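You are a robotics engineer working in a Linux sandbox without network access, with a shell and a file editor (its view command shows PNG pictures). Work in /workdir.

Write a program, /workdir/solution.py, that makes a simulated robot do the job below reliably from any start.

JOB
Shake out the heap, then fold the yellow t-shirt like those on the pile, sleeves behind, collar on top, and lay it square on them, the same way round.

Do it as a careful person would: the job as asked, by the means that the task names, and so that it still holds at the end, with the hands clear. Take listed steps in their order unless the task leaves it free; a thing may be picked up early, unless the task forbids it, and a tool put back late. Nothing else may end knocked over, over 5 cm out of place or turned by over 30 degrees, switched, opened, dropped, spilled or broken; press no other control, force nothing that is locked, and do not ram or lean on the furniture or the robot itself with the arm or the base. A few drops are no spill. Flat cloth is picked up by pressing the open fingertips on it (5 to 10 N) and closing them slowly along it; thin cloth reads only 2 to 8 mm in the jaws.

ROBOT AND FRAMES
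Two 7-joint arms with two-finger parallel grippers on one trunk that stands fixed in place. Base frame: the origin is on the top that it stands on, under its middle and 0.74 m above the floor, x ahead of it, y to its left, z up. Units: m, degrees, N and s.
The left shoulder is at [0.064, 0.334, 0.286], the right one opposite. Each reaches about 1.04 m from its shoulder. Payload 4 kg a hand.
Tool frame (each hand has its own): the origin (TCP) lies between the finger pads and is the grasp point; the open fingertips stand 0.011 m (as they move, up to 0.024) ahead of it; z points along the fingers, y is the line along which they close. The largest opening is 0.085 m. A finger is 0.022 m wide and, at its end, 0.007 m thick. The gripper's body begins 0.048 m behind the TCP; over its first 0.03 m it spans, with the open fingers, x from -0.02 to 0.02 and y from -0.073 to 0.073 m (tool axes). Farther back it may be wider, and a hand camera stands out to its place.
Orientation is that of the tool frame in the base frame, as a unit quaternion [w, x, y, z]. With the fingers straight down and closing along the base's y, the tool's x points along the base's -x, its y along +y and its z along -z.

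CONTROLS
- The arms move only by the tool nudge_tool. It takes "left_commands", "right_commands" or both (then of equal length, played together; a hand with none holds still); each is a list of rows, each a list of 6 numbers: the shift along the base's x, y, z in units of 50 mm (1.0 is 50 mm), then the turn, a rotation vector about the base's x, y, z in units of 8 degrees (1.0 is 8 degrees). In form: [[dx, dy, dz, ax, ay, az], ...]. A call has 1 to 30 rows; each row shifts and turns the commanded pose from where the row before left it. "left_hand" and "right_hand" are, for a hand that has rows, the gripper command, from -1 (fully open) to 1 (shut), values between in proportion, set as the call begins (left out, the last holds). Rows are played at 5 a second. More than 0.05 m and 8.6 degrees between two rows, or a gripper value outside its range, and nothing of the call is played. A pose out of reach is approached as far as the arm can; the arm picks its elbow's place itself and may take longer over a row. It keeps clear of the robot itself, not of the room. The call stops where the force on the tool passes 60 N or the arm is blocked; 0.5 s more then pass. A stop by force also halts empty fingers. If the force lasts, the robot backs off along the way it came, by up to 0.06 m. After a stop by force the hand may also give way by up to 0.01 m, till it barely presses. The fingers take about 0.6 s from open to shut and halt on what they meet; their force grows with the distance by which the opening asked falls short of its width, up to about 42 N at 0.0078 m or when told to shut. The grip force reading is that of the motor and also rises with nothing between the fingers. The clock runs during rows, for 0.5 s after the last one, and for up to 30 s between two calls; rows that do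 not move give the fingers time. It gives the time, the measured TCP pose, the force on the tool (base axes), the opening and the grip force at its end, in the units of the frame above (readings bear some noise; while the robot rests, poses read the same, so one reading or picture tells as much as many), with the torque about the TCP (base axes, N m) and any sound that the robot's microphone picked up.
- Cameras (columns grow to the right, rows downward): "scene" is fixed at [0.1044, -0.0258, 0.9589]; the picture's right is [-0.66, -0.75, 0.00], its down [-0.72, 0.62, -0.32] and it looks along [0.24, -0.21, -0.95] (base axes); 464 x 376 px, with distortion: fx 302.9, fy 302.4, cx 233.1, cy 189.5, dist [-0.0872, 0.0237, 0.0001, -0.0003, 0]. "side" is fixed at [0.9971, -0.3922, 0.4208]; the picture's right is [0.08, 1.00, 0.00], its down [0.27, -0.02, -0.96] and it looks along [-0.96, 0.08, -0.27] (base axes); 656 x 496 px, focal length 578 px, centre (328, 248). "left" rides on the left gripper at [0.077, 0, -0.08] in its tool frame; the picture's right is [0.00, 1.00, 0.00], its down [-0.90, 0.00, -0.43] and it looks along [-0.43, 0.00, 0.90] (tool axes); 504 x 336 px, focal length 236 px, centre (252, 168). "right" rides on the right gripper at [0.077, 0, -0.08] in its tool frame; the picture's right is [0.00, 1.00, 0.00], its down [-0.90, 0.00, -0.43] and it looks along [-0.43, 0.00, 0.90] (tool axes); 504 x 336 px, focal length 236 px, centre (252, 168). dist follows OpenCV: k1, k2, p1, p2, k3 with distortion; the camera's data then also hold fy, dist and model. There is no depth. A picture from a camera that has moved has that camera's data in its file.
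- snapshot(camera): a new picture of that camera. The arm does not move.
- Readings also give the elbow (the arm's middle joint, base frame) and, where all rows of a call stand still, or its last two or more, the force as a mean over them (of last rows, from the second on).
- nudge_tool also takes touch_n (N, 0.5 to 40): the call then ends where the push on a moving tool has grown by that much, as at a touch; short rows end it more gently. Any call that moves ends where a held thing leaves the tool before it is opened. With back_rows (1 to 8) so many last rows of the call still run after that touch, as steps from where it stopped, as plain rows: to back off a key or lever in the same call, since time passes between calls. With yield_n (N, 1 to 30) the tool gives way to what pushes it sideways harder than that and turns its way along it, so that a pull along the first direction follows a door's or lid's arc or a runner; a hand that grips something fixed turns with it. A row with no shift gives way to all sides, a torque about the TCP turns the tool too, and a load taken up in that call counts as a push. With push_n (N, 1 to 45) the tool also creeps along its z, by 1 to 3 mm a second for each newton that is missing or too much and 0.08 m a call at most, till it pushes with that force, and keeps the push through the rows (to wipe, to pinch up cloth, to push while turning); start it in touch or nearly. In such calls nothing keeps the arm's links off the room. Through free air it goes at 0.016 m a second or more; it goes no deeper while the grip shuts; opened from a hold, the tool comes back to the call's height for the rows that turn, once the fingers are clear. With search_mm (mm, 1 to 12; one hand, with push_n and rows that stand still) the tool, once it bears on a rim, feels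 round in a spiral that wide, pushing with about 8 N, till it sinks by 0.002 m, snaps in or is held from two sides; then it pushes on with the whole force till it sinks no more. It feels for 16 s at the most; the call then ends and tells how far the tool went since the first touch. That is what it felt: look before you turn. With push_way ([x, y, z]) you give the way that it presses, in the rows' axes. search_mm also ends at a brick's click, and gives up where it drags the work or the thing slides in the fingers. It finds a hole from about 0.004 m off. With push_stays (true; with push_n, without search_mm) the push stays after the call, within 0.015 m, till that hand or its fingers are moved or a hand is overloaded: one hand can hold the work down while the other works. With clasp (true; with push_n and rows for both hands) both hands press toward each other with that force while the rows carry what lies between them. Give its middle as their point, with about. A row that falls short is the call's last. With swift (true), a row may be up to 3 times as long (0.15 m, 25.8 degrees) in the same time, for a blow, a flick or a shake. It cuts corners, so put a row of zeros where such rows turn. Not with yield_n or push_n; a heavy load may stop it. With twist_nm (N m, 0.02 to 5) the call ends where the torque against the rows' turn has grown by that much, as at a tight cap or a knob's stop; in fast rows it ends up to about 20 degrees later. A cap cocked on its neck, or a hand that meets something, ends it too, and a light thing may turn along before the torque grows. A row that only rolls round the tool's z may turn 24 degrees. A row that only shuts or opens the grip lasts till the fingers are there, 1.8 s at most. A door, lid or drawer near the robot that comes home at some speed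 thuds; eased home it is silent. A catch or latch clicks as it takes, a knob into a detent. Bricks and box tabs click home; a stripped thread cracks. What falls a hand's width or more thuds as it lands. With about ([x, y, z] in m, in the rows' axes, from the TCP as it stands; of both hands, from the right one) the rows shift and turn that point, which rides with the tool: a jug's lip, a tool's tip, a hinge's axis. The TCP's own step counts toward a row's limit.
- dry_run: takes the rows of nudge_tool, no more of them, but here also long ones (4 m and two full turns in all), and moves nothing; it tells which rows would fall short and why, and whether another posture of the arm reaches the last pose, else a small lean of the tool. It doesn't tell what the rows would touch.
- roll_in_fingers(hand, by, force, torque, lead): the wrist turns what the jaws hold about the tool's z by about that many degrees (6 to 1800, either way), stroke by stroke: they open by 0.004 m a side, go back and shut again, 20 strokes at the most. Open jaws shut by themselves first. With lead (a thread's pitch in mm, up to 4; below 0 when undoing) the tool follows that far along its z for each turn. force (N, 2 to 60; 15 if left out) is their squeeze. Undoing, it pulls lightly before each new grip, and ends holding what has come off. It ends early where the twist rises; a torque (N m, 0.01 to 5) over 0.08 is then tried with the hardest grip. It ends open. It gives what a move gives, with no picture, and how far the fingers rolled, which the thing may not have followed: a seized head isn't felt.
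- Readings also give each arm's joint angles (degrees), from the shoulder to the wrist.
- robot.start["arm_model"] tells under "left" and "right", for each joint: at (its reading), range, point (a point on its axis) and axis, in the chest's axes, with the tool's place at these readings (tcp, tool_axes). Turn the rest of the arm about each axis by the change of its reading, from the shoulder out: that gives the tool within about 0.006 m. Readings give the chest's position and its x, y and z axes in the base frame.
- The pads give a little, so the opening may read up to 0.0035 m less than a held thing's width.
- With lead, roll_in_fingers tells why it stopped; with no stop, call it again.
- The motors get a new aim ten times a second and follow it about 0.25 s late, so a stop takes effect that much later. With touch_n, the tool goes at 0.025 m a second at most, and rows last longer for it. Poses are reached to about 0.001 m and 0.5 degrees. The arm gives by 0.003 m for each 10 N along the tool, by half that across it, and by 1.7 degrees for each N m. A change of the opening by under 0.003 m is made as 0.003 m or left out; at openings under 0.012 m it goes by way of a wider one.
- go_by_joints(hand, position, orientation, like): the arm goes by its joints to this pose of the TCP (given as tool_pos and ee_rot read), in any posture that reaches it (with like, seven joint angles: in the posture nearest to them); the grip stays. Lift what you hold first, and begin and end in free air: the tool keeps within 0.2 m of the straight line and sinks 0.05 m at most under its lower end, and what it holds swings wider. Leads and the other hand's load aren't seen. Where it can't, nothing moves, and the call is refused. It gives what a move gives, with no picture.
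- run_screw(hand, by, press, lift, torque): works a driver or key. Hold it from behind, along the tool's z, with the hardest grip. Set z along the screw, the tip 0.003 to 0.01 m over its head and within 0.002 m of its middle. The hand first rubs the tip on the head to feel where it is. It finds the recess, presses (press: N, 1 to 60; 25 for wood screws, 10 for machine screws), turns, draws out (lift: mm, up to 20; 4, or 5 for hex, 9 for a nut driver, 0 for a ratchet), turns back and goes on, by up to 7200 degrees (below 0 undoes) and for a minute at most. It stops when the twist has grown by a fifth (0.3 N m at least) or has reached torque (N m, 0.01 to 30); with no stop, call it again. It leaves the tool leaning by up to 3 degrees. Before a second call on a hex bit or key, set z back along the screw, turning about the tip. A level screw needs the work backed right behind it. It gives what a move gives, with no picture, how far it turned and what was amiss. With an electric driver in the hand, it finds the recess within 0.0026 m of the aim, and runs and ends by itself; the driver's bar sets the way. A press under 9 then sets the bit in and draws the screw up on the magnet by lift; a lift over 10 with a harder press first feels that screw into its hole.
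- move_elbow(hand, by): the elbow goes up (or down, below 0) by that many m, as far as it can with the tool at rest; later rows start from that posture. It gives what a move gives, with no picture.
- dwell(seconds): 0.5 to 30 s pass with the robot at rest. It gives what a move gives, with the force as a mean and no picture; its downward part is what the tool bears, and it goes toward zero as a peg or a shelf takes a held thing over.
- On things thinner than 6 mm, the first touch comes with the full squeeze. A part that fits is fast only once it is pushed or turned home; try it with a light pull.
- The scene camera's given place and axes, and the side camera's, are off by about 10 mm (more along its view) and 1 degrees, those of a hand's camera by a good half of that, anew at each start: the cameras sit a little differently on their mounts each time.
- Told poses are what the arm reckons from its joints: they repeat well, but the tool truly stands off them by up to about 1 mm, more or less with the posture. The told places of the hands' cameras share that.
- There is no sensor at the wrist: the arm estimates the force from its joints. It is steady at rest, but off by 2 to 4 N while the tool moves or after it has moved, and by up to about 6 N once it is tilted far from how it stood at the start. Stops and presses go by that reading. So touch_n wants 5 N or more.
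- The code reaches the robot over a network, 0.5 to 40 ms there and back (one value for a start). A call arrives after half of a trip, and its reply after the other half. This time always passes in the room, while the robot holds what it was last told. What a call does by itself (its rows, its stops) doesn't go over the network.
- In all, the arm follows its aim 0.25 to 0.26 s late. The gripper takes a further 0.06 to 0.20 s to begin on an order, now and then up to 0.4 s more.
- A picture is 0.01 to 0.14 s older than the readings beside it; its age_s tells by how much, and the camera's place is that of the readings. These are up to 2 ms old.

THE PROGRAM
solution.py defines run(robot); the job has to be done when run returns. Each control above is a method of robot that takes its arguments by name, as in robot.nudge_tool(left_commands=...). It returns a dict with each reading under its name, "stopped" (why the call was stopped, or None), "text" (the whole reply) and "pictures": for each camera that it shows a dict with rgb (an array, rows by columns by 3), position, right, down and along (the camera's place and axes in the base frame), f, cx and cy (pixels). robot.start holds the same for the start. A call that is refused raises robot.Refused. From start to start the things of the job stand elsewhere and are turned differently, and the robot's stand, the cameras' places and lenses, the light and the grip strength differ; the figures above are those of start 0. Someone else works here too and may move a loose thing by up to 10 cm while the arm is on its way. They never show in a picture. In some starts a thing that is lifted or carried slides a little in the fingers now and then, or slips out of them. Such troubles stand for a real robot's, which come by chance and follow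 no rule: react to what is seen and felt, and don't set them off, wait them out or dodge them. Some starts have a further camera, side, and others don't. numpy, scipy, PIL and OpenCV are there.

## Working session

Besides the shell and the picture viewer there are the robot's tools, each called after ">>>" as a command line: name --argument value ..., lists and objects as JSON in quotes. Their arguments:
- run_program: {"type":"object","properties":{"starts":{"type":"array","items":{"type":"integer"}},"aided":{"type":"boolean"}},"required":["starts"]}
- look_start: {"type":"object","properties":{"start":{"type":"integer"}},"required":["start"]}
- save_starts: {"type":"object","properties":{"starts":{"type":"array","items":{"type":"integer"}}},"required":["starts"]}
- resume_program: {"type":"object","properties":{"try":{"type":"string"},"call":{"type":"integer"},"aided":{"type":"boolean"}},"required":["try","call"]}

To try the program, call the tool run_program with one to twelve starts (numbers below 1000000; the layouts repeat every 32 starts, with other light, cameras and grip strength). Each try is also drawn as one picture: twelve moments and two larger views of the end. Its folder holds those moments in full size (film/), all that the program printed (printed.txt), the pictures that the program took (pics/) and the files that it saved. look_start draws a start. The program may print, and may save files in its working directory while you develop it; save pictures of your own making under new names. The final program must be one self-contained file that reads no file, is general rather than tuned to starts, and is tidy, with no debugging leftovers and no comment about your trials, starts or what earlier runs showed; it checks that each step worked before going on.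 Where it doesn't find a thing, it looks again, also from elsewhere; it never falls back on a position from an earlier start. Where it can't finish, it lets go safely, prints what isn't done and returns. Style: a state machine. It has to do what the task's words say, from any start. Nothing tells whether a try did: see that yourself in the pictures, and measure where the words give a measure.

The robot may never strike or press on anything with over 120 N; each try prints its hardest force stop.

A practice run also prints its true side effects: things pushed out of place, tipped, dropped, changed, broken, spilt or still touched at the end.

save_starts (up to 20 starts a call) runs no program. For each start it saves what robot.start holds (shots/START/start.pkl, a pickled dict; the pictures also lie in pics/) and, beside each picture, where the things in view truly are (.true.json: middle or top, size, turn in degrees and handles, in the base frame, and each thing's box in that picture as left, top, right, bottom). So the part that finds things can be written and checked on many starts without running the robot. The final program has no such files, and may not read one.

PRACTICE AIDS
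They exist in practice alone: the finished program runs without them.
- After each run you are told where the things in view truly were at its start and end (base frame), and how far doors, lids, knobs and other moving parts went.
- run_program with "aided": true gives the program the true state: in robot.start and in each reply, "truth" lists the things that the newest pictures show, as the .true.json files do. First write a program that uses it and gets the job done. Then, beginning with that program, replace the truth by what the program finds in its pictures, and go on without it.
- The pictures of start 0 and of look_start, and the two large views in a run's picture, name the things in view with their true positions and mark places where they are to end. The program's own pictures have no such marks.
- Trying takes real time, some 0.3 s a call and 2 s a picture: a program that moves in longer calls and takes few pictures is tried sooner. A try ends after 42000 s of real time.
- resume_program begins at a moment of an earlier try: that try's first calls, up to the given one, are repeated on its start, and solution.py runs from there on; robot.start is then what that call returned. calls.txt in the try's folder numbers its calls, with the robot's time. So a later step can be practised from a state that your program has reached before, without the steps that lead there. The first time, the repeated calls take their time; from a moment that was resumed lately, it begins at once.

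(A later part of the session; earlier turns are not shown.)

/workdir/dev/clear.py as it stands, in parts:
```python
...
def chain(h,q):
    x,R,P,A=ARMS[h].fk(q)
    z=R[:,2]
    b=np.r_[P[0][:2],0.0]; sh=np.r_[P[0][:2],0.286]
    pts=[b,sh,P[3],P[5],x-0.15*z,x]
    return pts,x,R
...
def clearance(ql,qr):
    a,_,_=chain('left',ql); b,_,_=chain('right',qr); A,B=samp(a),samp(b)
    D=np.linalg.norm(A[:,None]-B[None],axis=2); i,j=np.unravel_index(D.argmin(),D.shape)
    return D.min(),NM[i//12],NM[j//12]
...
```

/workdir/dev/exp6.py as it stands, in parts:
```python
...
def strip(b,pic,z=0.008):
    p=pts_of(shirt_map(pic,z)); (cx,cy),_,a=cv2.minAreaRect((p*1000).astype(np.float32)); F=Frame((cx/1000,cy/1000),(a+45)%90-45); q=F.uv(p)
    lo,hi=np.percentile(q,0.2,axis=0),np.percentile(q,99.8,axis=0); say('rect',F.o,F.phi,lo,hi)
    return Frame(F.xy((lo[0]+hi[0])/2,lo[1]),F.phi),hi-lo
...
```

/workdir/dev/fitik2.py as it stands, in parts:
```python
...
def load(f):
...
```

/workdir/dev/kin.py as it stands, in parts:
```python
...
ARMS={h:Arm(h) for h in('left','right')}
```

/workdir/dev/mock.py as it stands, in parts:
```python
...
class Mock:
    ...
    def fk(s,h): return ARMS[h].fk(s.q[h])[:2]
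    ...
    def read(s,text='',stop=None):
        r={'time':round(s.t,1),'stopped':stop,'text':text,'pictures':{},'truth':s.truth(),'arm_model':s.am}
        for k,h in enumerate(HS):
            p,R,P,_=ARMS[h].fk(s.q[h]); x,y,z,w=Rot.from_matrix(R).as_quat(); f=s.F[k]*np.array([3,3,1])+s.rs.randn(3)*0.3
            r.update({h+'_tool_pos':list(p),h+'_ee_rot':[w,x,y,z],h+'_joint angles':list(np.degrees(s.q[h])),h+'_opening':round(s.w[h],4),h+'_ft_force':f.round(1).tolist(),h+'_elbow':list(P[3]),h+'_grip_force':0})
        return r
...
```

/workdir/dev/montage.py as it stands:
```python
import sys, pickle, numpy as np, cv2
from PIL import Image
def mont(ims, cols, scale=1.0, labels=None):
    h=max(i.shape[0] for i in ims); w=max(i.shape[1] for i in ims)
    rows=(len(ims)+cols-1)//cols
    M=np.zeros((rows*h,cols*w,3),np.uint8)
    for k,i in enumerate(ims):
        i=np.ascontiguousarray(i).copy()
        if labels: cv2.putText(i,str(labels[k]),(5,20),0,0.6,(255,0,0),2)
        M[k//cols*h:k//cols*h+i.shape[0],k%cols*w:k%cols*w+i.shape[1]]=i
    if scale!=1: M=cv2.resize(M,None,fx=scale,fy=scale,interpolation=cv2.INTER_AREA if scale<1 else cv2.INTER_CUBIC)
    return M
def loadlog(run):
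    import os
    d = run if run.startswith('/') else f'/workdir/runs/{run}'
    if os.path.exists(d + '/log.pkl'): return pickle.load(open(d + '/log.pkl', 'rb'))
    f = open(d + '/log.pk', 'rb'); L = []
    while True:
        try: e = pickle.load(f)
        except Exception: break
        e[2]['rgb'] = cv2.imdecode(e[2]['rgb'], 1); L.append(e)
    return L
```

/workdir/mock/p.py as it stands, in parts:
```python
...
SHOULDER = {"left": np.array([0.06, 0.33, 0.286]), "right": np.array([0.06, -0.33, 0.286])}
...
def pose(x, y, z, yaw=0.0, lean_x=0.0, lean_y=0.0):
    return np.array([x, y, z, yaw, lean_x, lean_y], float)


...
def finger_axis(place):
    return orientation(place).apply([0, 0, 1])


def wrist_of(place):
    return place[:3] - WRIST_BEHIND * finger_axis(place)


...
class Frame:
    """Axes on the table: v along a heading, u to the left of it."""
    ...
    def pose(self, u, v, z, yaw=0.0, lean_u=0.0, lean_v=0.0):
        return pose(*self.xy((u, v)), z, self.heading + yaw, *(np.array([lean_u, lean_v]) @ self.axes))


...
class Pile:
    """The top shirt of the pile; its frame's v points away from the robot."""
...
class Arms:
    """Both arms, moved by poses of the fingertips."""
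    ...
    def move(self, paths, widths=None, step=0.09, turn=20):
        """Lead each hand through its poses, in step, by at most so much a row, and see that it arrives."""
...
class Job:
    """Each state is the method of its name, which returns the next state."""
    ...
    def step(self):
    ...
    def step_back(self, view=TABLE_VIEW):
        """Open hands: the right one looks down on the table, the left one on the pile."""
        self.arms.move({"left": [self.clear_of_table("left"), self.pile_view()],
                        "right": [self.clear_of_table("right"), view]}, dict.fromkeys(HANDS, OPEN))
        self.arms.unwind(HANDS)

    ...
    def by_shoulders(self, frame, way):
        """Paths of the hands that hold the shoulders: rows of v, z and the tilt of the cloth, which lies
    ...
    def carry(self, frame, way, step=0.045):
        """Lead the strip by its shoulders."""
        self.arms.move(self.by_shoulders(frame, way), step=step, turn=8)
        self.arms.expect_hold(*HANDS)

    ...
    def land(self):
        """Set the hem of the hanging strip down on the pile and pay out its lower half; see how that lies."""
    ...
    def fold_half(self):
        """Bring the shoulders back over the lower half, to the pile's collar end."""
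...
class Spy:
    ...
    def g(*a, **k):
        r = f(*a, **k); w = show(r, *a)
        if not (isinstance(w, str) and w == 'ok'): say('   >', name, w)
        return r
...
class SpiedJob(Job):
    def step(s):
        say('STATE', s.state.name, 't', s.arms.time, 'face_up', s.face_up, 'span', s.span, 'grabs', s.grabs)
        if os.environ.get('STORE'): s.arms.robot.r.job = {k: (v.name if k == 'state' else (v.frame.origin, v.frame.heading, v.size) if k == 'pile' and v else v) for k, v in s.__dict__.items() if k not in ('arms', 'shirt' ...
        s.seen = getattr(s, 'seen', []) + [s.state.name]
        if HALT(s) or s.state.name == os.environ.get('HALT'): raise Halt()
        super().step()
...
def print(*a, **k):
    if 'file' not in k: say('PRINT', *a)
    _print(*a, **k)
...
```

```bash
cd /workdir; cat dev/grabs.py; python3 dev/grabs.py 024_start48 2>&1 | cut -c1-200 | tail -50
```

```text
import sys,glob,os; sys.path.insert(0,'/workdir/dev')
from montage import *
import final as F
names=['hem0','hem1','tip0','tip1','neck']
for run in sys.argv[1:]:
    L=loadlog(run); last=None; out=[]
    for i,l in enumerate(L):
        if l[0] not in('REGRASPw',) : continue
        r=l[4]; t=[t for t in l[3] or [] if 'own_corners' in t]
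        op={h:r[h+'_opening'] for h in F.HANDS}
        both=all(o<0.02 for o in op.values())
        if both and last is not None and not last[0] : pend=[h for h in F.HANDS if last[1][h]>0.02]; k=0
        if both and last is not None and last[0] and t and pend:
            P=np.array(t[0]['own_corners']+[t[0]['neck']]); a=F.Arms(type('R',(),{'start':r})); h=pend[0]
            d=np.linalg.norm(P-a.pose(h)[:3],axis=1); o=np.argsort(d)[:2]
            print(run,i,h,'open %.1f'%(op[h]*1000),' '.join(f'{names[j]} {d[j]*1000:.0f}' for j in o),'next',L[i+1][0],'F',round(a.tension(),1)); pend=[]
        last=both,op
024_start48 28 right open 3.6 hem1 24 hem0 42 next REGRASPw F 1.1
024_start48 41 left open 4.4 neck 14 tip0 171 next REGRASPw F -0.5
024_start48 54 right open 2.9 hem0 45 hem1 202 next REGRASPw F -0.8
024_start48 66 left open 3.2 tip0 37 neck 117 next LAY_OUTw F -0.2
024_start48 181 right open 2.3 hem1 107 hem0 117 next REGRASPw F -0.2
024_start48 192 left open 4.4 neck 37 tip1 180 next REGRASPw F 0.3
024_start48 204 right open 2.9 hem0 47 hem1 124 next LAY_OUTw F 0.8
024_start48 222 right open 2.9 hem0 59 hem1 144 next REGRASPw F -0.6
024_start48 234 left open 4.4 neck 42 tip0 150 next REGRASPw F 0.4
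024_start48 246 right open 2.3 hem0 58 hem1 231 next LAY_OUTw F 0.2
024_start48 264 right open 2.9 hem0 40 hem1 216 next REGRASPw F -0.1
024_start48 278 left open 5.6 neck 34 tip0 82 next REGRASPw F 0.9
024_start48 292 right open 3.6 hem0 55 hem1 257 next LAY_OUTw F -0.2
024_start48 310 right open 3.6 hem0 24 hem1 183 next REGRASPw F 0.2
024_start48 336 right open 1.6 neck 35 tip0 87 next REGRASPw F -0.1
024_start48 350 left open 3.6 hem0 107 hem1 173 next LAY_OUTw F 0.8
024_start48 368 right open 4.8 neck 38 tip0 84 next REGRASPw F 0.5
024_start48 381 left open 2.3 hem0 106 hem1 151 next REGRASPw F 0.7
024_start48 392 right open 2.3 neck 33 tip0 127 next LAY_OUTw F 0.3
024_start48 410 right open 4.0 neck 49 tip0 133 next REGRASPw F 0.9
024_start48 423 left open 4.0 hem0 74 hem1 123 next REGRASPw F -0.4
024_start48 434 right open 2.9 neck 83 tip0 169 next LAY_OUTw F 0.2
024_start48 452 right open 4.8 neck 30 tip0 79 next REGRASPw F 0.2
024_start48 464 left open 2.9 hem0 88 hem1 122 next REGRASPw F 0.5
024_start48 489 right open 4.0 tip1 37 hem0 83 next REGRASPw F 0.7
```

```bash
cd /workdir; ls -d runs/0* | tr '\n' ' '; echo; for r in $(ls runs | grep -E "^0(1[4-9]|2[0-9])_"); do [ -f runs/$r/log.pk ] && python3 dev/grabs.py $r 2>/dev/null | awk -v r=$r 'BEGIN{printf "%s: ", r} {printf "%s%s(%s)%s ", substr($3,1,1), $6, $7, ($11 ~ /LAY/) ? "|L|" : ""} END{print ""}'; done | cut -c1-420
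```

```text
runs/004_start0 runs/005_start0 runs/005_start1 runs/005_start10 runs/005_start12 runs/005_start18 runs/005_start2 runs/005_start20 runs/005_start22 runs/005_start3 runs/005_start4 runs/005_start5 runs/005_start9 runs/006_start0 runs/006_start2 runs/006_start3 runs/006_start9 runs/007_start2 runs/008_start2 runs/009_start2 runs/010_start0 runs/010_start2 runs/010_start3 runs/010_start9 runs/011_start9 runs/012_start9 runs/013_start9 runs/014_start0 runs/014_start1 runs/014_start10 runs/014_start19 runs/014_start2 runs/014_start3 runs/015_start0 runs/015_start1 runs/015_start10 runs/015_start12 runs/015_start19 runs/015_start2 runs/015_start3 runs/015_start9 runs/016_start0 runs/016_start1 runs/016_start11 runs/016_start19 runs/016_start20 runs/016_start4 runs/017_start12 runs/017_start13 runs/017_start15 runs/017_start18 runs/017_start23 runs/017_start5 runs/017_start6 runs/018_start12 runs/019_start12 runs/020_start12 runs/021_start12 runs/022_start12 runs/023_start12 runs/024_start39 runs/024_start40 runs/024_start42 runs/024_start46 runs/024_start48 runs/024_start49 runs/024_start53 runs/024_start56 
014_start0: rtip0(39) lhem1(29) rtip1(38)|L| 
014_start1: rhem1(41) ltip0(38) rhem0(43)|L| 
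014_start10: rhem0(24) ltip0(35) rhem0(50)|L| 
014_start19: rhem0(36) ltip0(35) rhem0(19)|L| rhem0(34) ltip0(36)|L| 
014_start2: rtip1(40) ltip0(31)|L| 
014_start3: rhem0(40) ltip0(47) rhem0(34)|L| rhem0(52)|L| 
015_start0: 
015_start1: 
015_start10: 
015_start12: 
015_start19: 
015_start2: 
015_start3: 
015_start9: 
016_start0: rtip0(46) lhem1(30) rtip1(18)|L| rtip1(40) ltip0(36)|L| rtip1(38) lhem1(20)|L| 
016_start1: rhem0(42) ltip0(56) rhem0(37)|L| 
016_start11: rtip0(36) lhem1(41) rneck(99)|L| rtip1(64) lhem1(35)|L| 
016_start19: rhem0(31) ltip0(34) rhem0(31)|L| 
016_start20: rtip1(34) lhem1(37)|L| 
016_start4: rhem0(39) ltip0(35)|L| rhem0(39)|L| rhem0(44)|L| 
017_start12: rneck(39) lhem1(36) rtip1(40)|L| 
017_start13: rhem1(10) lneck(40) rhem0(42) ltip0(29)|L| 
017_start15: rhem0(34) ltip0(40)|L| 
017_start18: rhem1(40) ltip0(72) rhem0(43)|L| 
017_start23: rtip1(62) lhem1(50) rtip1(36)|L| 
017_start5: rhem1(37) ltip0(61)|L| 
017_start6: rhem1(32) lneck(54) rhem0(38)|L| rhem0(45) ltip0(51) rhem0(41)|L| 
018_start12: 
019_start12: 
020_start12: 
021_start12: 
022_start12: rhem1(88) 
023_start12: 
024_start39: rhem0(32) ltip0(43) rhem0(36)|L| 
024_start40: rhem0(49) ltip0(73) rhem0(34)|L| 
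024_start42: rhem0(35) ltip0(40)|L| rhem0(35) ltip0(60) rhem0(36)|L| lhem1(35) rtip1(34)|L| 
024_start46: rneck(45) lhem1(42) rneck(27)|L| rneck(36) lhem1(65)|L| rtip1(42) lhem1(34)|L| 
024_start48: rhem1(24) lneck(14) rhem0(45) ltip0(37)|L| rhem1(107) lneck(37) rhem0(47)|L| rhem0(59) lneck(42) rhem0(58)|L| rhem0(40) lneck(34) rhem0(55)|L| rhem0(24) rneck(35) lhem0(107)|L| rneck(38) lhem0(106) rneck(33)|L| rneck(49) lhem0(74) rneck(83)|L| rneck(30) lhem0(88) rtip1(37) 
024_start49: rtip1(36) lhem1(34) rtip1(34)|L| 
024_start53: rhem1(37) ltip0(39) rhem0(36)|L| rhem0(39) ltip0(41) rhem0(40)|L| 
024_start56: rtip1(42) lhem1(28) rtip1(50)|L| 
```

```bash
cd /workdir; python3 - <<'E'
import sys; sys.path.insert(0,'dev')
from montage import *
L=loadlog('024_start48')
for i in list(range(168,260)): print(i,L[i][0],L[i][1],end=' | ')
E
cat dev/show.py dev/crop.py
```

```text
168 PICK_UPw side | 169 PICK_UPw side | 170 PICK_UPw side | 171 PICK_UPw side | 172 REGRASPw side | 173 REGRASP right | 174 REGRASP right | 175 REGRASPw side | 176 REGRASP right | 177 REGRASPw side | 178 REGRASP right | 179 REGRASPw side | 180 REGRASPw side | 181 REGRASPw side | 182 REGRASPw side | 183 REGRASPw side | 184 REGRASP left | 185 REGRASP left | 186 REGRASPw side | 187 REGRASP left | 188 REGRASPw side | 189 REGRASP left | 190 REGRASPw side | 191 REGRASPw side | 192 REGRASPw side | 193 REGRASPw side | 194 REGRASPw side | 195 REGRASP right | 196 REGRASP right | 197 REGRASP right | 198 REGRASPw side | 199 REGRASP right | 200 REGRASPw side | 201 REGRASP right | 202 REGRASPw side | 203 REGRASPw side | 204 REGRASPw side | 205 LAY_OUTw side | 206 LAY_OUTw side | 207 LAY_OUTw side | 208 LAY_OUTw side | 209 LAY_OUT right | 210 RECOVERw side | 211 RECOVERw side | 212 RECOVERw side | 213 REGRASPw side | 214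 REGRASP right | 215 REGRASP right | 216 REGRASPw side | 217 REGRASP right | 218 REGRASPw side | 219 REGRASP right | 220 REGRASPw side | 221 REGRASPw side | 222 REGRASPw side | 223 REGRASPw side | 224 REGRASPw side | 225 REGRASP left | 226 REGRASP left | 227 REGRASP left | 228 REGRASPw side | 229 REGRASP left | 230 REGRASPw side | 231 REGRASP left | 232 REGRASPw side | 233 REGRASPw side | 234 REGRASPw side | 235 REGRASPw side | 236 REGRASPw side | 237 REGRASP right | 238 REGRASP right | 239 REGRASP right | 240 REGRASPw side | 241 REGRASP right | 242 REGRASPw side | 243 REGRASP right | 244 REGRASPw side | 245 REGRASPw side | 246 REGRASPw side | 247 LAY_OUTw side | 248 LAY_OUTw side | 249 LAY_OUTw side | 250 LAY_OUTw side | 251 LAY_OUT right | 252 RECOVERw side | 253 RECOVERw side | 254 RECOVERw side | 255 REGRASPw side | 256 REGRASP right | 257 REGRASP right | 258 REGRASPw side | 259 REGRASP right | import sys,glob; sys.path.insert(0,'/workdir/dev')
from montage import *
# usage: show.py out cols scale run:idx,idx ...
out,cols,scale=sys.argv[1],int(sys.argv[2]),float(sys.argv[3]); ims=[];lab=[]
for a in sys.argv[4:]:
    run,_,sel=a.partition(':'); L=loadlog(run)
    if sel and sel[0] in '-0123456789': idx=[int(i) for i in sel.split(',')]
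    else: idx=[i for i,l in enumerate(L) if not sel or any(x in l[0]+' '+l[1] for x in sel.split(','))]
    for i in idx:
        im=L[i][2]['rgb']; ims.append(cv2.resize(im,None,fx=504/im.shape[1],fy=504/im.shape[1],interpolation=cv2.INTER_AREA)); lab.append(f'{run[-2:]} {i} {L[i][0]}')
Image.fromarray(mont(ims,cols,scale,lab)).save(f'/workdir/view/{out}.png')
import sys; sys.path.insert(0,'/workdir/dev')
from montage import *
# crop.py cols size half run:idx,..  -- crops round the yellow cloth
cols,size,half=int(sys.argv[1]),int(sys.argv[2]),int(sys.argv[3]); ims=[];lab=[]
for a in sys.argv[4:]:
    run,_,sel=a.partition(':'); L=loadlog(run)
    if sel and sel[0] in '-0123456789': idx=[int(i) for i in sel.split(',')]
    else: idx=[i for i,l in enumerate(L) if not sel or any(x in l[0]+' '+l[1] for x in sel.split(','))]
    for i in idx:
        im=L[i][2]['rgb']; f=im.astype(np.float32)+6
        m=(np.log(f[...,1]/f[...,2])-1.5*np.abs(np.log(f[...,0]/f[...,1])-0.15)>0.5)
        m=cv2.morphologyEx(m.astype(np.uint8),cv2.MORPH_OPEN,np.ones((5,5),np.uint8))
        r,c=np.nonzero(m)
        if len(r)==0: r,c=np.array([im.shape[0]//2]),np.array([im.shape[1]//2])
        cy,cx=(r.min()+r.max())//2,(c.min()+c.max())//2
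        h=half or int(max(np.ptp(r),np.ptp(c))*0.6+8)
        p=cv2.copyMakeBorder(im,h,h,h,h,cv2.BORDER_CONSTANT)[cy:cy+2*h,cx:cx+2*h]
        ims.append(cv2.resize(p,(size,size),interpolation=cv2.INTER_CUBIC)); lab.append(f'{run[-2:]} {i} {L[i][0]} {L[i][1]}')
Image.fromarray(mont(ims,cols,1,lab)).save('/workdir/view/a.png')
```

```bash
cd /workdir; python3 dev/crop.py 6 310 0 024_start48:172,175,186,198,205,216,228,240,247,258,206,207
```

```text
(no output)
```

View /workdir/view/a.png

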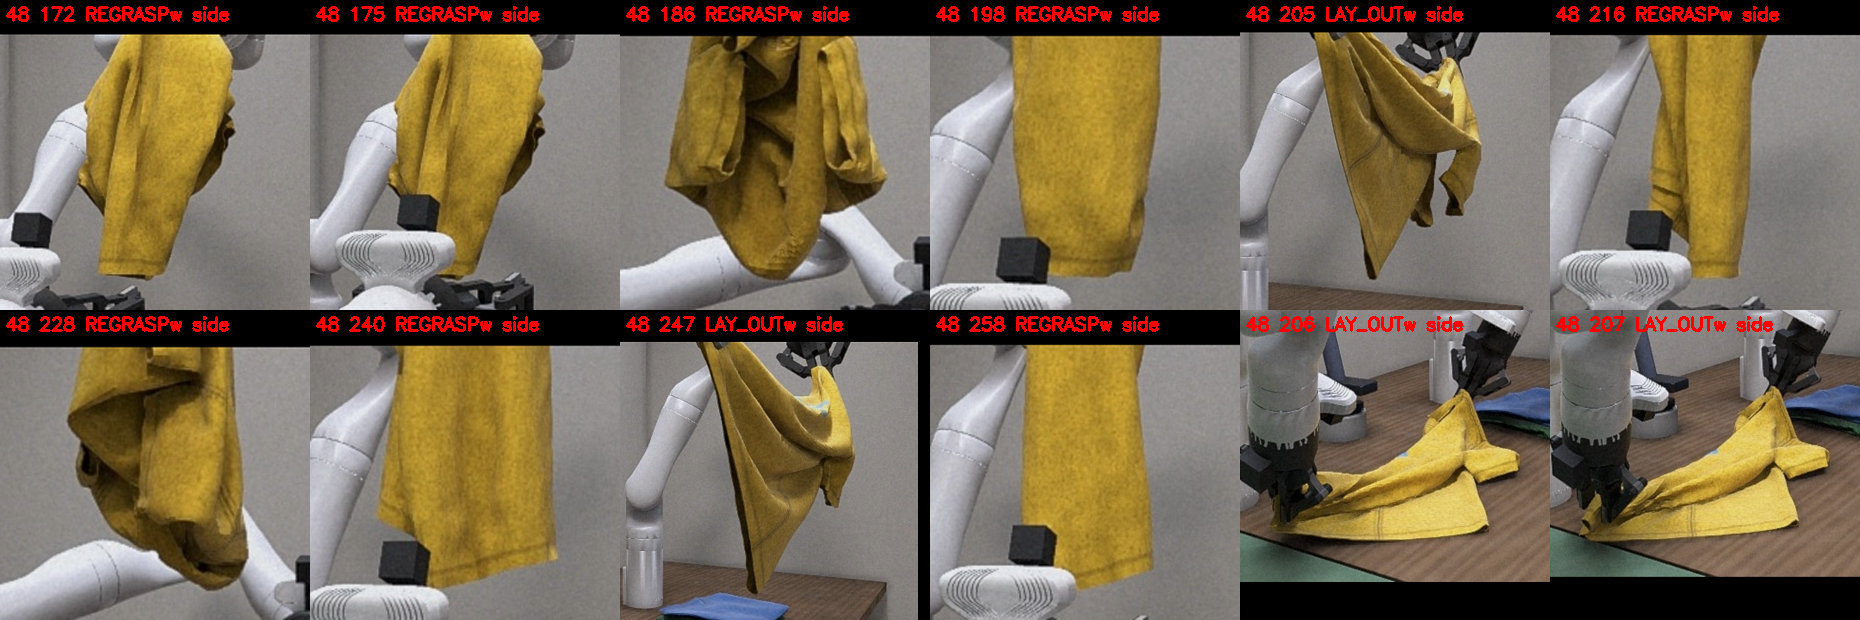

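```bash
cd /workdir; cat dev/ort.py; python3 - <<'E'
import sys,re; sys.path.insert(0,'dev')
import os
for r in sorted(os.listdir('runs')):
    if not re.match(r'0(1[4-7]|24)_',r) or not os.path.exists(f'runs/{r}/log.txt'): continue
    last=None; out=[]; fits=[]
    for l in open(f'runs/{r}/log.txt'):
        m=re.match(r'\d+ snap right\s+idx (\d+)',l)
        if m: last=int(m[1])
        m=re.match(r'\s+> fit \((?:np.float64\()?([\d.]+)',l)
        if m: fits.append(float(m[1]))
        if l.startswith('PRINT LAY_OUT') or l.startswith('PRINT DRAPE') or l.startswith('PRINT TAKE_'): out.append((last,fits[-2:],l[6:50].strip()))
    if out: print(r,out)
E
```

```text
import sys,pickle,numpy as np,cv2
sys.path.insert(0,'/workdir/dev')
from montage import *
# ort.py cols ppm x0 x1 y0 y1 run:idx,...
cols,ppm=int(sys.argv[1]),float(sys.argv[2]); x0,x1,y0,y1=map(float,sys.argv[3:7]); ims=[];lab=[]
for a in sys.argv[7:]:
    run,_,sel=a.partition(':'); L=loadlog(run)
    idx=[int(i) for i in sel.split(',')] if sel[0] in '-0123456789' else [i for i,l in enumerate(L) if l[1] in('left','right') and l[0] in sel.split(',')]
    for i in idx:
        pic=L[i][2]; y,x=np.meshgrid(np.arange(y1,y0,-1/ppm),np.arange(x1,x0,-1/ppm))
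        z=0.045 if L[i][0] in('end','pile') else 0.008
        d=np.stack([x,y,np.full_like(x,z)],-1)-pic['position']; w=np.maximum(d@pic['along'],1e-3)
        im=cv2.remap(pic['rgb'],(pic['cx']+pic['f']*(d@pic['right'])/w).astype(np.float32),(pic['cy']+pic['f']*(d@pic['down'])/w).astype(np.float32),cv2.INTER_CUBIC)
        px=lambda p:(int((y1-p[1])*ppm),int((x1-p[0])*ppm))
        for gx in np.arange(-0.2,0.8,0.05):
            for gy in np.arange(-0.7,0.7,0.05): cv2.circle(im,px((gx,gy)),2 if round(gx*20)%2==0 and round(gy*20)%2==0 else 1,(0,0,255),-1)
        for t in L[i][3] or []:
            if 'own_corners' in t:
                for p in t['own_corners']+[t['neck']]: cv2.circle(im,px(p),4,(255,0,0),1)
        ims.append(im); lab.append(f'{run[-3:]} {i} {L[i][0]}')
Image.fromarray(mont(ims,cols,1,lab)).save('/workdir/view/a.png')
014_start19 [(50, [0.0177, 0.0195], 'LAY_OUT: the laid shirt shows no known outli')]
014_start3 [(62, [0.0204, 0.0145], 'LAY_OUT: the laid shirt shows no known outli'), (81, [0.0176, 0.0177], 'LAY_OUT: the laid shirt shows no known outli')]
016_start0 [(60, [0.0158, 0.0149], 'LAY_OUT: the laid shirt shows no known outli'), (91, [0.0269, 0.0218], 'LAY_OUT: the laid shirt shows no known outli'), (124, [0.0141, 0.0149], 'LAY_OUT: the laid shirt shows no known outli')]
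016_start11 [(66, [0.0072, 0.0137], 'TAKE_TIPS: a corner is not where it should b')]
016_start4 [(65, [0.0222, 0.0116], 'LAY_OUT: the laid shirt shows no known outli'), (95, [0.0214, 0.0118], 'LAY_OUT: the laid shirt shows no known outli'), (124, [0.0204, 0.012], 'LAY_OUT: the laid shirt shows no known outli')]
017_start6 [(63, [0.0114, 0.0165], 'LAY_OUT: the laid shirt shows no known outli')]
024_start46 [(67, [0.0186, 0.0229], 'LAY_OUT: the laid shirt shows no known outli'), (98, [0.0128, 0.0218], 'LAY_OUT: the laid shirt shows no known outli')]
024_start48 [(209, [0.0197, 0.019], 'LAY_OUT: the laid shirt shows no known outli'), (251, [0.0162, 0.0157], 'LAY_OUT: the laid shirt shows no known outli'), (297, [0.0121, 0.013], 'LAY_OUT: the laid shirt shows no known outli'), (355, [0.0181, 0.0156], 'LAY_OUT: the laid shirt shows no known outli'), (397, [0.0184, 0.0175], 'LAY_OUT: the laid shirt shows no known outli'), (439, [0.0165, 0.0165], 'LAY_OUT: the laid shirt shows no known outli')]
024_start53 [(62, [0.0154, 0.0168], 'LAY_OUT: the laid shirt shows no known outli')]
```

```bash
cd /workdir; python3 dev/ort.py 5 480 0.0 0.68 -0.48 0.3 014_start19:50 014_start3:62,81 016_start0:60,91,124 016_start11:66 016_start4:65,95,124 017_start6:63 024_start46:67,98 024_start53:62
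```

```text
(no output)
```

View /workdir/view/a.png

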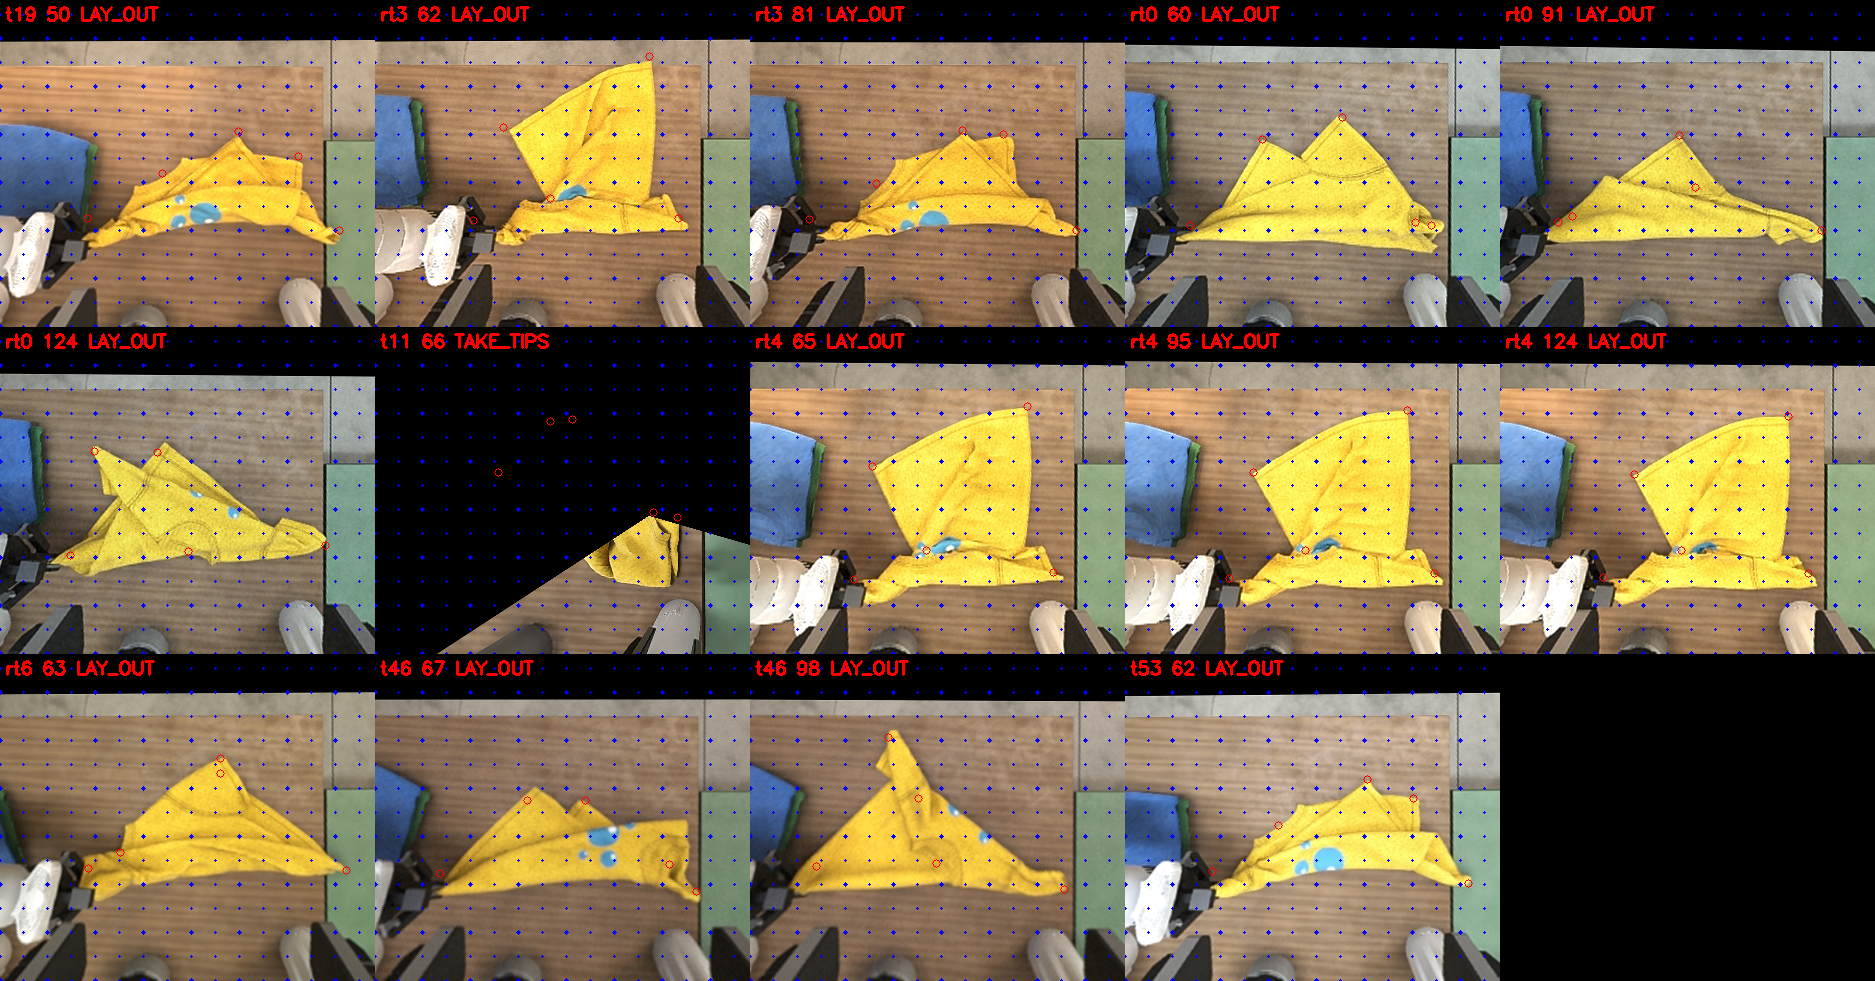

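```bash
cd /workdir; cat > dev/kt3.py <<'E'
"""kinematic test of lift + land + fold_half over piles: elbow x, j6, clearance"""
import sys; sys.path.insert(0,'/workdir/dev')
from mock import *
import mock as MK, final as F, pickle
P=pickle.load(open('/workdir/dev/piles_all.pkl','rb'))
m=Mock(0); m.c.tick=lambda:0; m.frame=lambda:0; m.capture=lambda h:None; m.sm={}
F.Arms.holds=lambda s,h:True
F.Pile.moved=lambda *a:None; F.Arms.look=lambda *a:None
def segdist(a,b,S):
    t=np.clip((S-a)@(b-a)/((b-a)@(b-a)),0,1); return np.linalg.norm(S-a-t[:,None]*(b-a),axis=1).min()
def trial(x,y,a,q0=[44,53,21,82,-28,56,-123],v=False,landing=-0.045):
    m.q={'left':np.radians(q0),'right':np.radians([-14,53,-39,96,27,48,53])}; m.warn=[]; m.t=0; m.c.pile=(x,y,a)
    m.start=m.read(); j=F.Job(m); j.pile=F.Pile(F.Frame((x,y),a),np.array([0.213,0.236])); grip=F.Frame((0.49,-0.08),-4)
    j.hem_on_pile=lambda:(0,0,0.213); j.landing=landing
    R=dict(ex=9,j6=0,j6r=0,up=9,arms=9)
    def run(g,T,speed=0.14):
        for h,(p,Q) in g.items(): m.q[h]=ARMS[h].step(m.q[h],p,Q,iters=6)
        m.t+=T
        pts,p,Q=chain('left',m.q['left']); e=ARMS['left'].fk(m.q['left'])[2][3]
        R['ex']=min(R['ex'],e[0]); R['j6']=max(R['j6'],abs(np.degrees(m.q['left'][5]))); R['j6r']=max(R['j6r'],abs(np.degrees(m.q['right'][5])))
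        R['up']=min(R['up'],segdist(np.array([0.06,0.33,0.286]),e,np.array([p-k*Q[:,2] for k in (0.03,0.08,0.13,0.18)])))
        R['arms']=min(R['arms'],clearance(m.q['left'],m.q['right'])[0])
        if v and T in(0.5,1.0): print('  ',np.round(F.Arms(type('R',(),{'start':m.read()})).pose('left')*[100,100,100,1,1,1]).astype(int),np.round(e,2),np.round(np.degrees(m.q['left'])).astype(int))
    m.run=run
    try:
        j.arms.move(j.by_shoulders(grip,[(0,0.004,0)]),step=0.03,turn=6); j.carry(grip,[(-0.01,0.06,35),(-0.05, 0.15, 60), (-0.11, 0.3, 80), (-0.14, 0.42, 90), (-0.14, F.CARRY_HEIGHT, 90)]); j.land(); j.fold_half(); j.step_back(); res='ok'
    except F.Setback as e: res=str(e)
    return res,{k:round(float(w),3 if w<5 else 0) for k,w in R.items()},[w for w in m.warn if 'SHORT' in w[1]][:3]
if __name__=='__main__':
    ks=[int(k) for k in sys.argv[1].split(',')] if len(sys.argv)>1 else sorted(P)
    for k in ks: print(k,tuple(map(float,P[k])),*trial(*P[k],v=len(sys.argv)>2))
E
time python3 dev/kt3.py 10,21,7,16 v
```

```text
   [ 50   0   0 104  -9  -2] [0.31 0.1  0.53] [  43   55   20   77  -26   60 -119]
   [ 36   1  51  86  27 -20] [0.04 0.37 0.7 ] [  61   -6    6   81   11   74 -141]
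   [ 21  38  51 119  33  -2] [-0.13  0.56  0.58] [  49  -46    4   94   25  104 -152]
   [ 21  38  51 119  33  -2] [-0.13  0.56  0.58] [  49  -46    4   94   25  104 -152]
   [ 21  38  51 119  33  -2] [-0.13  0.56  0.58] [  49  -46    4   94   25  104 -152]
   [ 39  48  28 119   9 -16] [0.05 0.68 0.52] [  86  -56   67  102   40   88 -139]
   [ 19  37   7 101 -15 -12] [0.13 0.7  0.48] [  98  -64   87  144   51   69 -154]
   [ 19  37   7 101 -15 -12] [0.13 0.7  0.48] [  98  -64   87  144   51   69 -154]
   [ 16  36  15 101 -10  -9] [0.04 0.65 0.55] [  85  -51   59  143   30   74 -150]
   [30 33 34  0 11  0] [0.24 0.62 0.53] [121 -54  31 114  39 113 -84]
   [30 33 34  0 11  0] [-0.08  0.33  0.68] [ -3 -19  -1 113  -1  75   2]
10 (0.29, 0.334, 29.0) ok {'ex': -0.147, 'j6': 113.0, 'j6r': 103.0, 'up': 0.131, 'arms': 0.167} []Traceback (most recent call last):
  File "/workdir/dev/kt3.py", line 31, in <module>
    for k in ks: print(k,tuple(map(float,P[k])),*trial(*P[k],v=len(sys.argv)>2))
                                         ~^^^
KeyError: 21

real	0m1.298s
user	0m1.384s
sys	0m0.084s
```

```bash
cd /workdir; python3 -c "
import pickle
P=pickle.load(open('dev/piles_all.pkl','rb')); print({k:tuple(round(float(x),3) for x in v) for k,v in sorted(P.items())})"; grep -h "pile \[" runs/024_start53/log.txt | head -1;  grep -h "pile \[" runs/024_start39/log.txt | head -1; python3 dev/kt3.py
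```

```text
{0: (0.375, 0.314, 0.0), 1: (0.373, 0.204, -6.0), 2: (0.344, 0.289, -18.0), 3: (0.37, 0.315, 3.0), 4: (0.359, 0.261, -12.0), 5: (0.366, 0.319, -3.0), 9: (0.329, 0.34, -2.0), 10: (0.29, 0.334, 29.0), 11: (0.296, 0.205, 7.0), 12: (0.391, 0.222, 7.0), 15: (0.302, 0.21, 3.0), 18: (0.378, 0.231, 9.0), 19: (0.307, 0.212, -10.0), 20: (0.276, 0.348, 10.0), 22: (0.395, 0.256, 6.0)}
      pile [0.28, 0.27, 0.031] 1.0
      pile [0.312, 0.324, 0.031] 9.0
0 (0.375, 0.314, 0.0) ok {'ex': -0.089, 'j6': 92.0, 'j6r': 103.0, 'up': 0.205, 'arms': 0.167} []
1 (0.373, 0.204, -6.0) ok {'ex': -0.066, 'j6': 86.0, 'j6r': 103.0, 'up': 0.199, 'arms': 0.167} []
2 (0.344, 0.289, -18.0) ok {'ex': -0.058, 'j6': 97.0, 'j6r': 103.0, 'up': 0.21, 'arms': 0.158} []
3 (0.37, 0.315, 3.0) ok {'ex': -0.097, 'j6': 93.0, 'j6r': 103.0, 'up': 0.195, 'arms': 0.167} []
4 (0.359, 0.261, -12.0) ok {'ex': -0.066, 'j6': 92.0, 'j6r': 103.0, 'up': 0.203, 'arms': 0.167} []
5 (0.366, 0.319, -3.0) ok {'ex': -0.086, 'j6': 94.0, 'j6r': 103.0, 'up': 0.205, 'arms': 0.167} []
9 (0.329, 0.34, -2.0) ok {'ex': -0.103, 'j6': 100.0, 'j6r': 103.0, 'up': 0.178, 'arms': 0.155} []
10 (0.29, 0.334, 29.0) ok {'ex': -0.147, 'j6': 113.0, 'j6r': 103.0, 'up': 0.131, 'arms': 0.167} []
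11 (0.296, 0.205, 7.0) ok {'ex': -0.099, 'j6': 94.0, 'j6r': 103.0, 'up': 0.133, 'arms': 0.167} []
12 (0.391, 0.222, 7.0) ok {'ex': -0.079, 'j6': 85.0, 'j6r': 103.0, 'up': 0.198, 'arms': 0.167} []
15 (0.302, 0.21, 3.0) ok {'ex': -0.097, 'j6': 93.0, 'j6r': 103.0, 'up': 0.133, 'arms': 0.167} []
18 (0.378, 0.231, 9.0) ok {'ex': -0.088, 'j6': 87.0, 'j6r': 103.0, 'up': 0.182, 'arms': 0.167} []
19 (0.307, 0.212, -10.0) ok {'ex': -0.081, 'j6': 92.0, 'j6r': 103.0, 'up': 0.148, 'arms': 0.167} []
20 (0.276, 0.348, 10.0) ok {'ex': -0.139, 'j6': 110.0, 'j6r': 103.0, 'up': 0.123, 'arms': 0.143} []
22 (0.395, 0.256, 6.0) ok {'ex': -0.084, 'j6': 86.0, 'j6r': 103.0, 'up': 0.205, 'arms': 0.167} []
```

```bash
cd /workdir; ls shots | tr '\n' ' '; ls shots/21 shots/21/pics; ls -la dev/*.pkl; python3 -c "
import json,glob
for f in glob.glob('shots/21/pics/*.true.json')[:1]: print(open(f).read()[:900])"
```

```text
0 1 10 11 12 13 14 15 16 17 18 19 2 20 21 22 23 24 25 26 27 28 29 3 30 31 4 5 6 7 8 9 shots/21:
pics
start.pkl

shots/21/pics:
000_left.json
000_left.png
000_left.true.json
000_right.json
000_right.png
000_right.true.json
000_scene.json
000_scene.png
000_scene.true.json
000_side.json
000_side.png
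000_side.true.json
-rw-r--r-- 1 agent agent     1477 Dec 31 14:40 dev/mounts.pkl
-rw-r--r-- 1 agent agent      202 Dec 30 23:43 dev/piles.pkl
-rw-r--r-- 1 agent agent      481 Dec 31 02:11 dev/piles_all.pkl
-rw-r--r-- 1 agent agent 28984268 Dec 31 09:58 dev/tails.pkl
{"time_s": 0.0, "things": [{"name": "yellow t-shirt", "centre": [0.305, -0.14, 0.037], "corners": [[0.412, -0.138, 0.003], [0.285, -0.041, 0.014], [0.208, -0.141, 0.066], [0.326, -0.264, 0.01]], "top_z": 0.119, "own_corners": [[0.293, -0.072, 0.002], [0.323, -0.117, 0.002], [0.315, -0.25, 0.001], [0.242, -0.126, 0.005]], "lies_open": 0.16, "neck": [0.298, -0.174, 0.058], "box": [312, 314, 455, 439]}, {"name": "blue plug", "centre": [0.345, -0.614, 0.006], "size": [0.013, 0.013, 0.058], "yaw": 90.0, "tilt": 90, "foot_top_z": [0.0, 0.013], "box": [26, 432, 74, 444]}, {"name": "red plug", "centre": [0.307, -0.626, 0.006], "size": [0.013, 0.013, 0.058], "yaw": 90.0, "tilt": 90, "foot_top_z": [0.0, 0.013], "box": [27, 416, 72, 428]}, {"name": "yellow plug", "centre": [0.269, -0.614, 0.006], "size": [0.013, 0.013, 0.058], "yaw": 90.0, "tilt": 90, "foot_top_z": [0.0, 0.013], "box": [45, 401, 88
```

```bash
cd /workdir; python3 - <<'E'
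import json,glob,pickle
P={}
for k in range(32):
    for f in glob.glob(f'shots/{k}/pics/*.true.json'):
        for t in json.load(open(f))['things']:
            if 'blue t' in t['name']: P[k]=(t['centre'][0],t['centre'][1],round((t['yaw']-90+90)%180-90,1))
print(len(P),P)
E
grep -h "pile \[" -m1 runs/0*/log.txt | sort | uniq -c | head -40
```

```text
6 {1: (0.373, 0.204, -6.0), 11: (0.296, 0.205, 7.0), 12: (0.391, 0.222, 7.0), 15: (0.302, 0.21, 3.0), 18: (0.378, 0.231, 9.0), 19: (0.307, 0.212, -10.0)}
      1       pile [0.275, 0.369, 0.031] 7.0
      1       pile [0.276, 0.348, 0.031] 10.0
      1       pile [0.28, 0.27, 0.031] 1.0
      1       pile [0.284, 0.364, 0.031] 14.0
      3       pile [0.29, 0.334, 0.031] 29.0
      1       pile [0.296, 0.205, 0.031] 7.0
      1       pile [0.298, 0.267, 0.031] -14.0
      1       pile [0.302, 0.21, 0.031] 3.0
      3       pile [0.307, 0.212, 0.031] -10.0
      1       pile [0.309, 0.288, 0.031] 4.0
      1       pile [0.312, 0.324, 0.031] 9.0
      1       pile [0.319, 0.283, 0.031] -16.0
      1       pile [0.325, 0.294, 0.031] 1.0
      2       pile [0.329, 0.34, 0.031] -2.0
      1       pile [0.332, 0.31, 0.031] -20.0
      3       pile [0.344, 0.289, 0.031] -18.0
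      1       pile [0.349, 0.23, 0.031] 3.0
      1       pile [0.359, 0.261, 0.031] -12.0
      1       pile [0.366, 0.319, 0.031] -3.0
      3       pile [0.37, 0.315, 0.031] 3.0
      3       pile [0.373, 0.204, 0.031] -6.0
      4       pile [0.375, 0.314, 0.031] 0.0
      1       pile [0.378, 0.231, 0.031] 9.0
      8       pile [0.391, 0.222, 0.031] 7.0
```

```bash
cd /workdir; cat > /tmp/circ.py <<'E'
import sys; sys.path.insert(0,'/workdir/dev')
import numpy as np, final as F
S=F.SHOULDER['left']; U,L=0.421,0.3143
def info(p):
    w=F.wrist_of(p); d=np.linalg.norm(w-S); n=(w-S)/d; a=(U*U-L*L+d*d)/(2*d); h=np.sqrt(U*U-a*a)
    e1=np.cross(n,[0,1,0]); e1/=np.linalg.norm(e1); e2=np.cross(n,e1); t=np.radians(np.arange(0,360,2))
    E=S+a*n+h*(np.outer(np.cos(t),e1)+np.outer(np.sin(t),e2)); f=(w-E)/L; j6=np.degrees(np.arccos(f@F.finger_axis(p)))
    ok=j6<115
    return (E[ok,0].min() if ok.any() else 9), j6.min(), ok.sum()*2
for (x,y,a) in [(0.29,0.334,29),(0.28,0.27,1),(0.275,0.369,7),(0.276,0.348,10),(0.296,0.205,7),(0.298,0.267,-14),(0.312,0.324,9),(0.344,0.289,-18),(0.39,0.22,7)]:
    fr=F.Frame((x,y),a); out=[]
    for lv in (4,10,16,22,28):
        p=fr.pose(0.082,-0.055,0.51,90,-18,lv); e,j,n=info(p); out.append('%d: wx%.2f e%.3f j%.0f n%d'%(lv,F.wrist_of(p)[0],e,j,n))
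    print((x,y,a),' | '.join(out))
E
python3 /tmp/circ.py
```

```text
(0.29, 0.334, 29) 4: wx0.13 e-0.127 j112 n66 | 10: wx0.10 e-0.152 j109 n102 | 16: wx0.07 e-0.177 j104 n126 | 22: wx0.05 e-0.202 j100 n146 | 28: wx0.02 e-0.225 j95 n160
(0.28, 0.27, 1) 4: wx0.20 e-0.073 j115 n20 | 10: wx0.16 e-0.104 j110 n86 | 16: wx0.13 e-0.134 j106 n118 | 22: wx0.10 e-0.163 j101 n138 | 28: wx0.07 e-0.191 j96 n156
(0.275, 0.369, 7) 4: wx0.18 e9.000 j119 n0 | 10: wx0.14 e-0.108 j115 n16 | 16: wx0.11 e-0.138 j110 n88 | 22: wx0.08 e-0.167 j105 n118 | 28: wx0.05 e-0.194 j100 n138
(0.276, 0.348, 10) 4: wx0.17 e9.000 j118 n0 | 10: wx0.13 e-0.120 j113 n54 | 16: wx0.10 e-0.149 j109 n100 | 22: wx0.07 e-0.177 j104 n126 | 28: wx0.04 e-0.204 j99 n148
(0.296, 0.205, 7) 4: wx0.20 e-0.082 j108 n100 | 10: wx0.16 e-0.112 j104 n124 | 16: wx0.13 e-0.141 j100 n142 | 22: wx0.10 e-0.170 j96 n156 | 28: wx0.07 e-0.197 j91 n168
(0.298, 0.267, -14) 4: wx0.27 e9.000 j117 n0 | 10: wx0.23 e-0.044 j112 n66 | 16: wx0.20 e-0.074 j107 n106 | 22: wx0.17 e-0.105 j102 n132 | 28: wx0.14 e-0.134 j97 n150
(0.312, 0.324, 9) 4: wx0.21 e-0.063 j115 n28 | 10: wx0.17 e-0.093 j110 n90 | 16: wx0.14 e-0.124 j105 n120 | 22: wx0.11 e-0.153 j100 n142 | 28: wx0.08 e-0.182 j94 n158
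(0.344, 0.289, -18) 4: wx0.33 e9.000 j119 n0 | 10: wx0.29 e0.015 j113 n52 | 16: wx0.26 e-0.017 j108 n98 | 22: wx0.23 e-0.048 j102 n128 | 28: wx0.20 e-0.079 j96 n148
(0.39, 0.22, 7) 4: wx0.29 e0.003 j106 n110 | 10: wx0.26 e-0.030 j101 n132 | 16: wx0.22 e-0.063 j95 n152 | 22: wx0.19 e-0.096 j89 n168 | 28: wx0.16 e-0.127 j83 n180
```

```bash
cd /workdir; cat > dev/ex.py <<'E'
"""ex.py run... : min elbow x per state, max |force| per state, stops"""
import sys,re,numpy as np
for run in sys.argv[1:]:
    head=None; ex={}; fm={}; stops=[]
    for l in open(f'/workdir/runs/{run}/log.txt'):
        m=re.match(r'(\d+) (\w+) (nudge|elbow|joints|dwell) (\d+).* stop (.*)',l)
        if m:
            head=m
            if m[5]!='None': stops.append((m[1],m[2],m[5][:25]))
            continue
        if l.startswith(('      l ','      r ')) and head:
            g=[eval(x) for x in re.findall(r'\[[^\]]*\]',l)]; k=head[2][:7]+l[6]
            ex[k]=min(ex.get(k,9),g[4][0]); fm[k]=max(fm.get(k,0),np.linalg.norm(g[2]))
    print(run,'ex',{k:v for k,v in ex.items() if v<-0.1},'F',{k:round(v) for k,v in fm.items() if v>16},stops[:3])
E
python3 dev/ex.py $(ls runs | grep -E "^0(17|24)_")
```

```text
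017_start12 ex {'CALIBRAl': -0.14} F {} []
017_start13 ex {'CALIBRAl': -0.15} F {} []
017_start15 ex {'CALIBRAl': -0.14} F {} []
017_start18 ex {'CALIBRAl': -0.14} F {} []
017_start23 ex {'CALIBRAl': -0.14} F {} []
017_start5 ex {'CALIBRAl': -0.15} F {} []
017_start6 ex {'CALIBRAl': -0.14} F {} []
024_start39 ex {'CALIBRAl': -0.14} F {} []
024_start40 ex {'CALIBRAl': -0.14} F {} []
024_start42 ex {'CALIBRAl': -0.14, 'LANDl': -0.18, 'RECOVERl': -0.18} F {} [('189', 'LAND', 'stopped in row 3 (left ha'), ('398', 'LAND', 'stopped in row 3 (left ha')]
024_start46 ex {'CALIBRAl': -0.14} F {} []
024_start48 ex {'CALIBRAl': -0.14} F {} [('254', 'INSPECT', 'stopped in row 3 (left ha'), ('259', 'SURVEY', 'stopped in row 3 (left ha'), ('264', 'SURVEY', 'stopped in row 3 (left ha')]
024_start49 ex {'CALIBRAl': -0.15} F {} []
024_start53 ex {'CALIBRAl': -0.14, 'LANDl': -0.18} F {} []
024_start56 ex {'CALIBRAl': -0.14} F {} []
```

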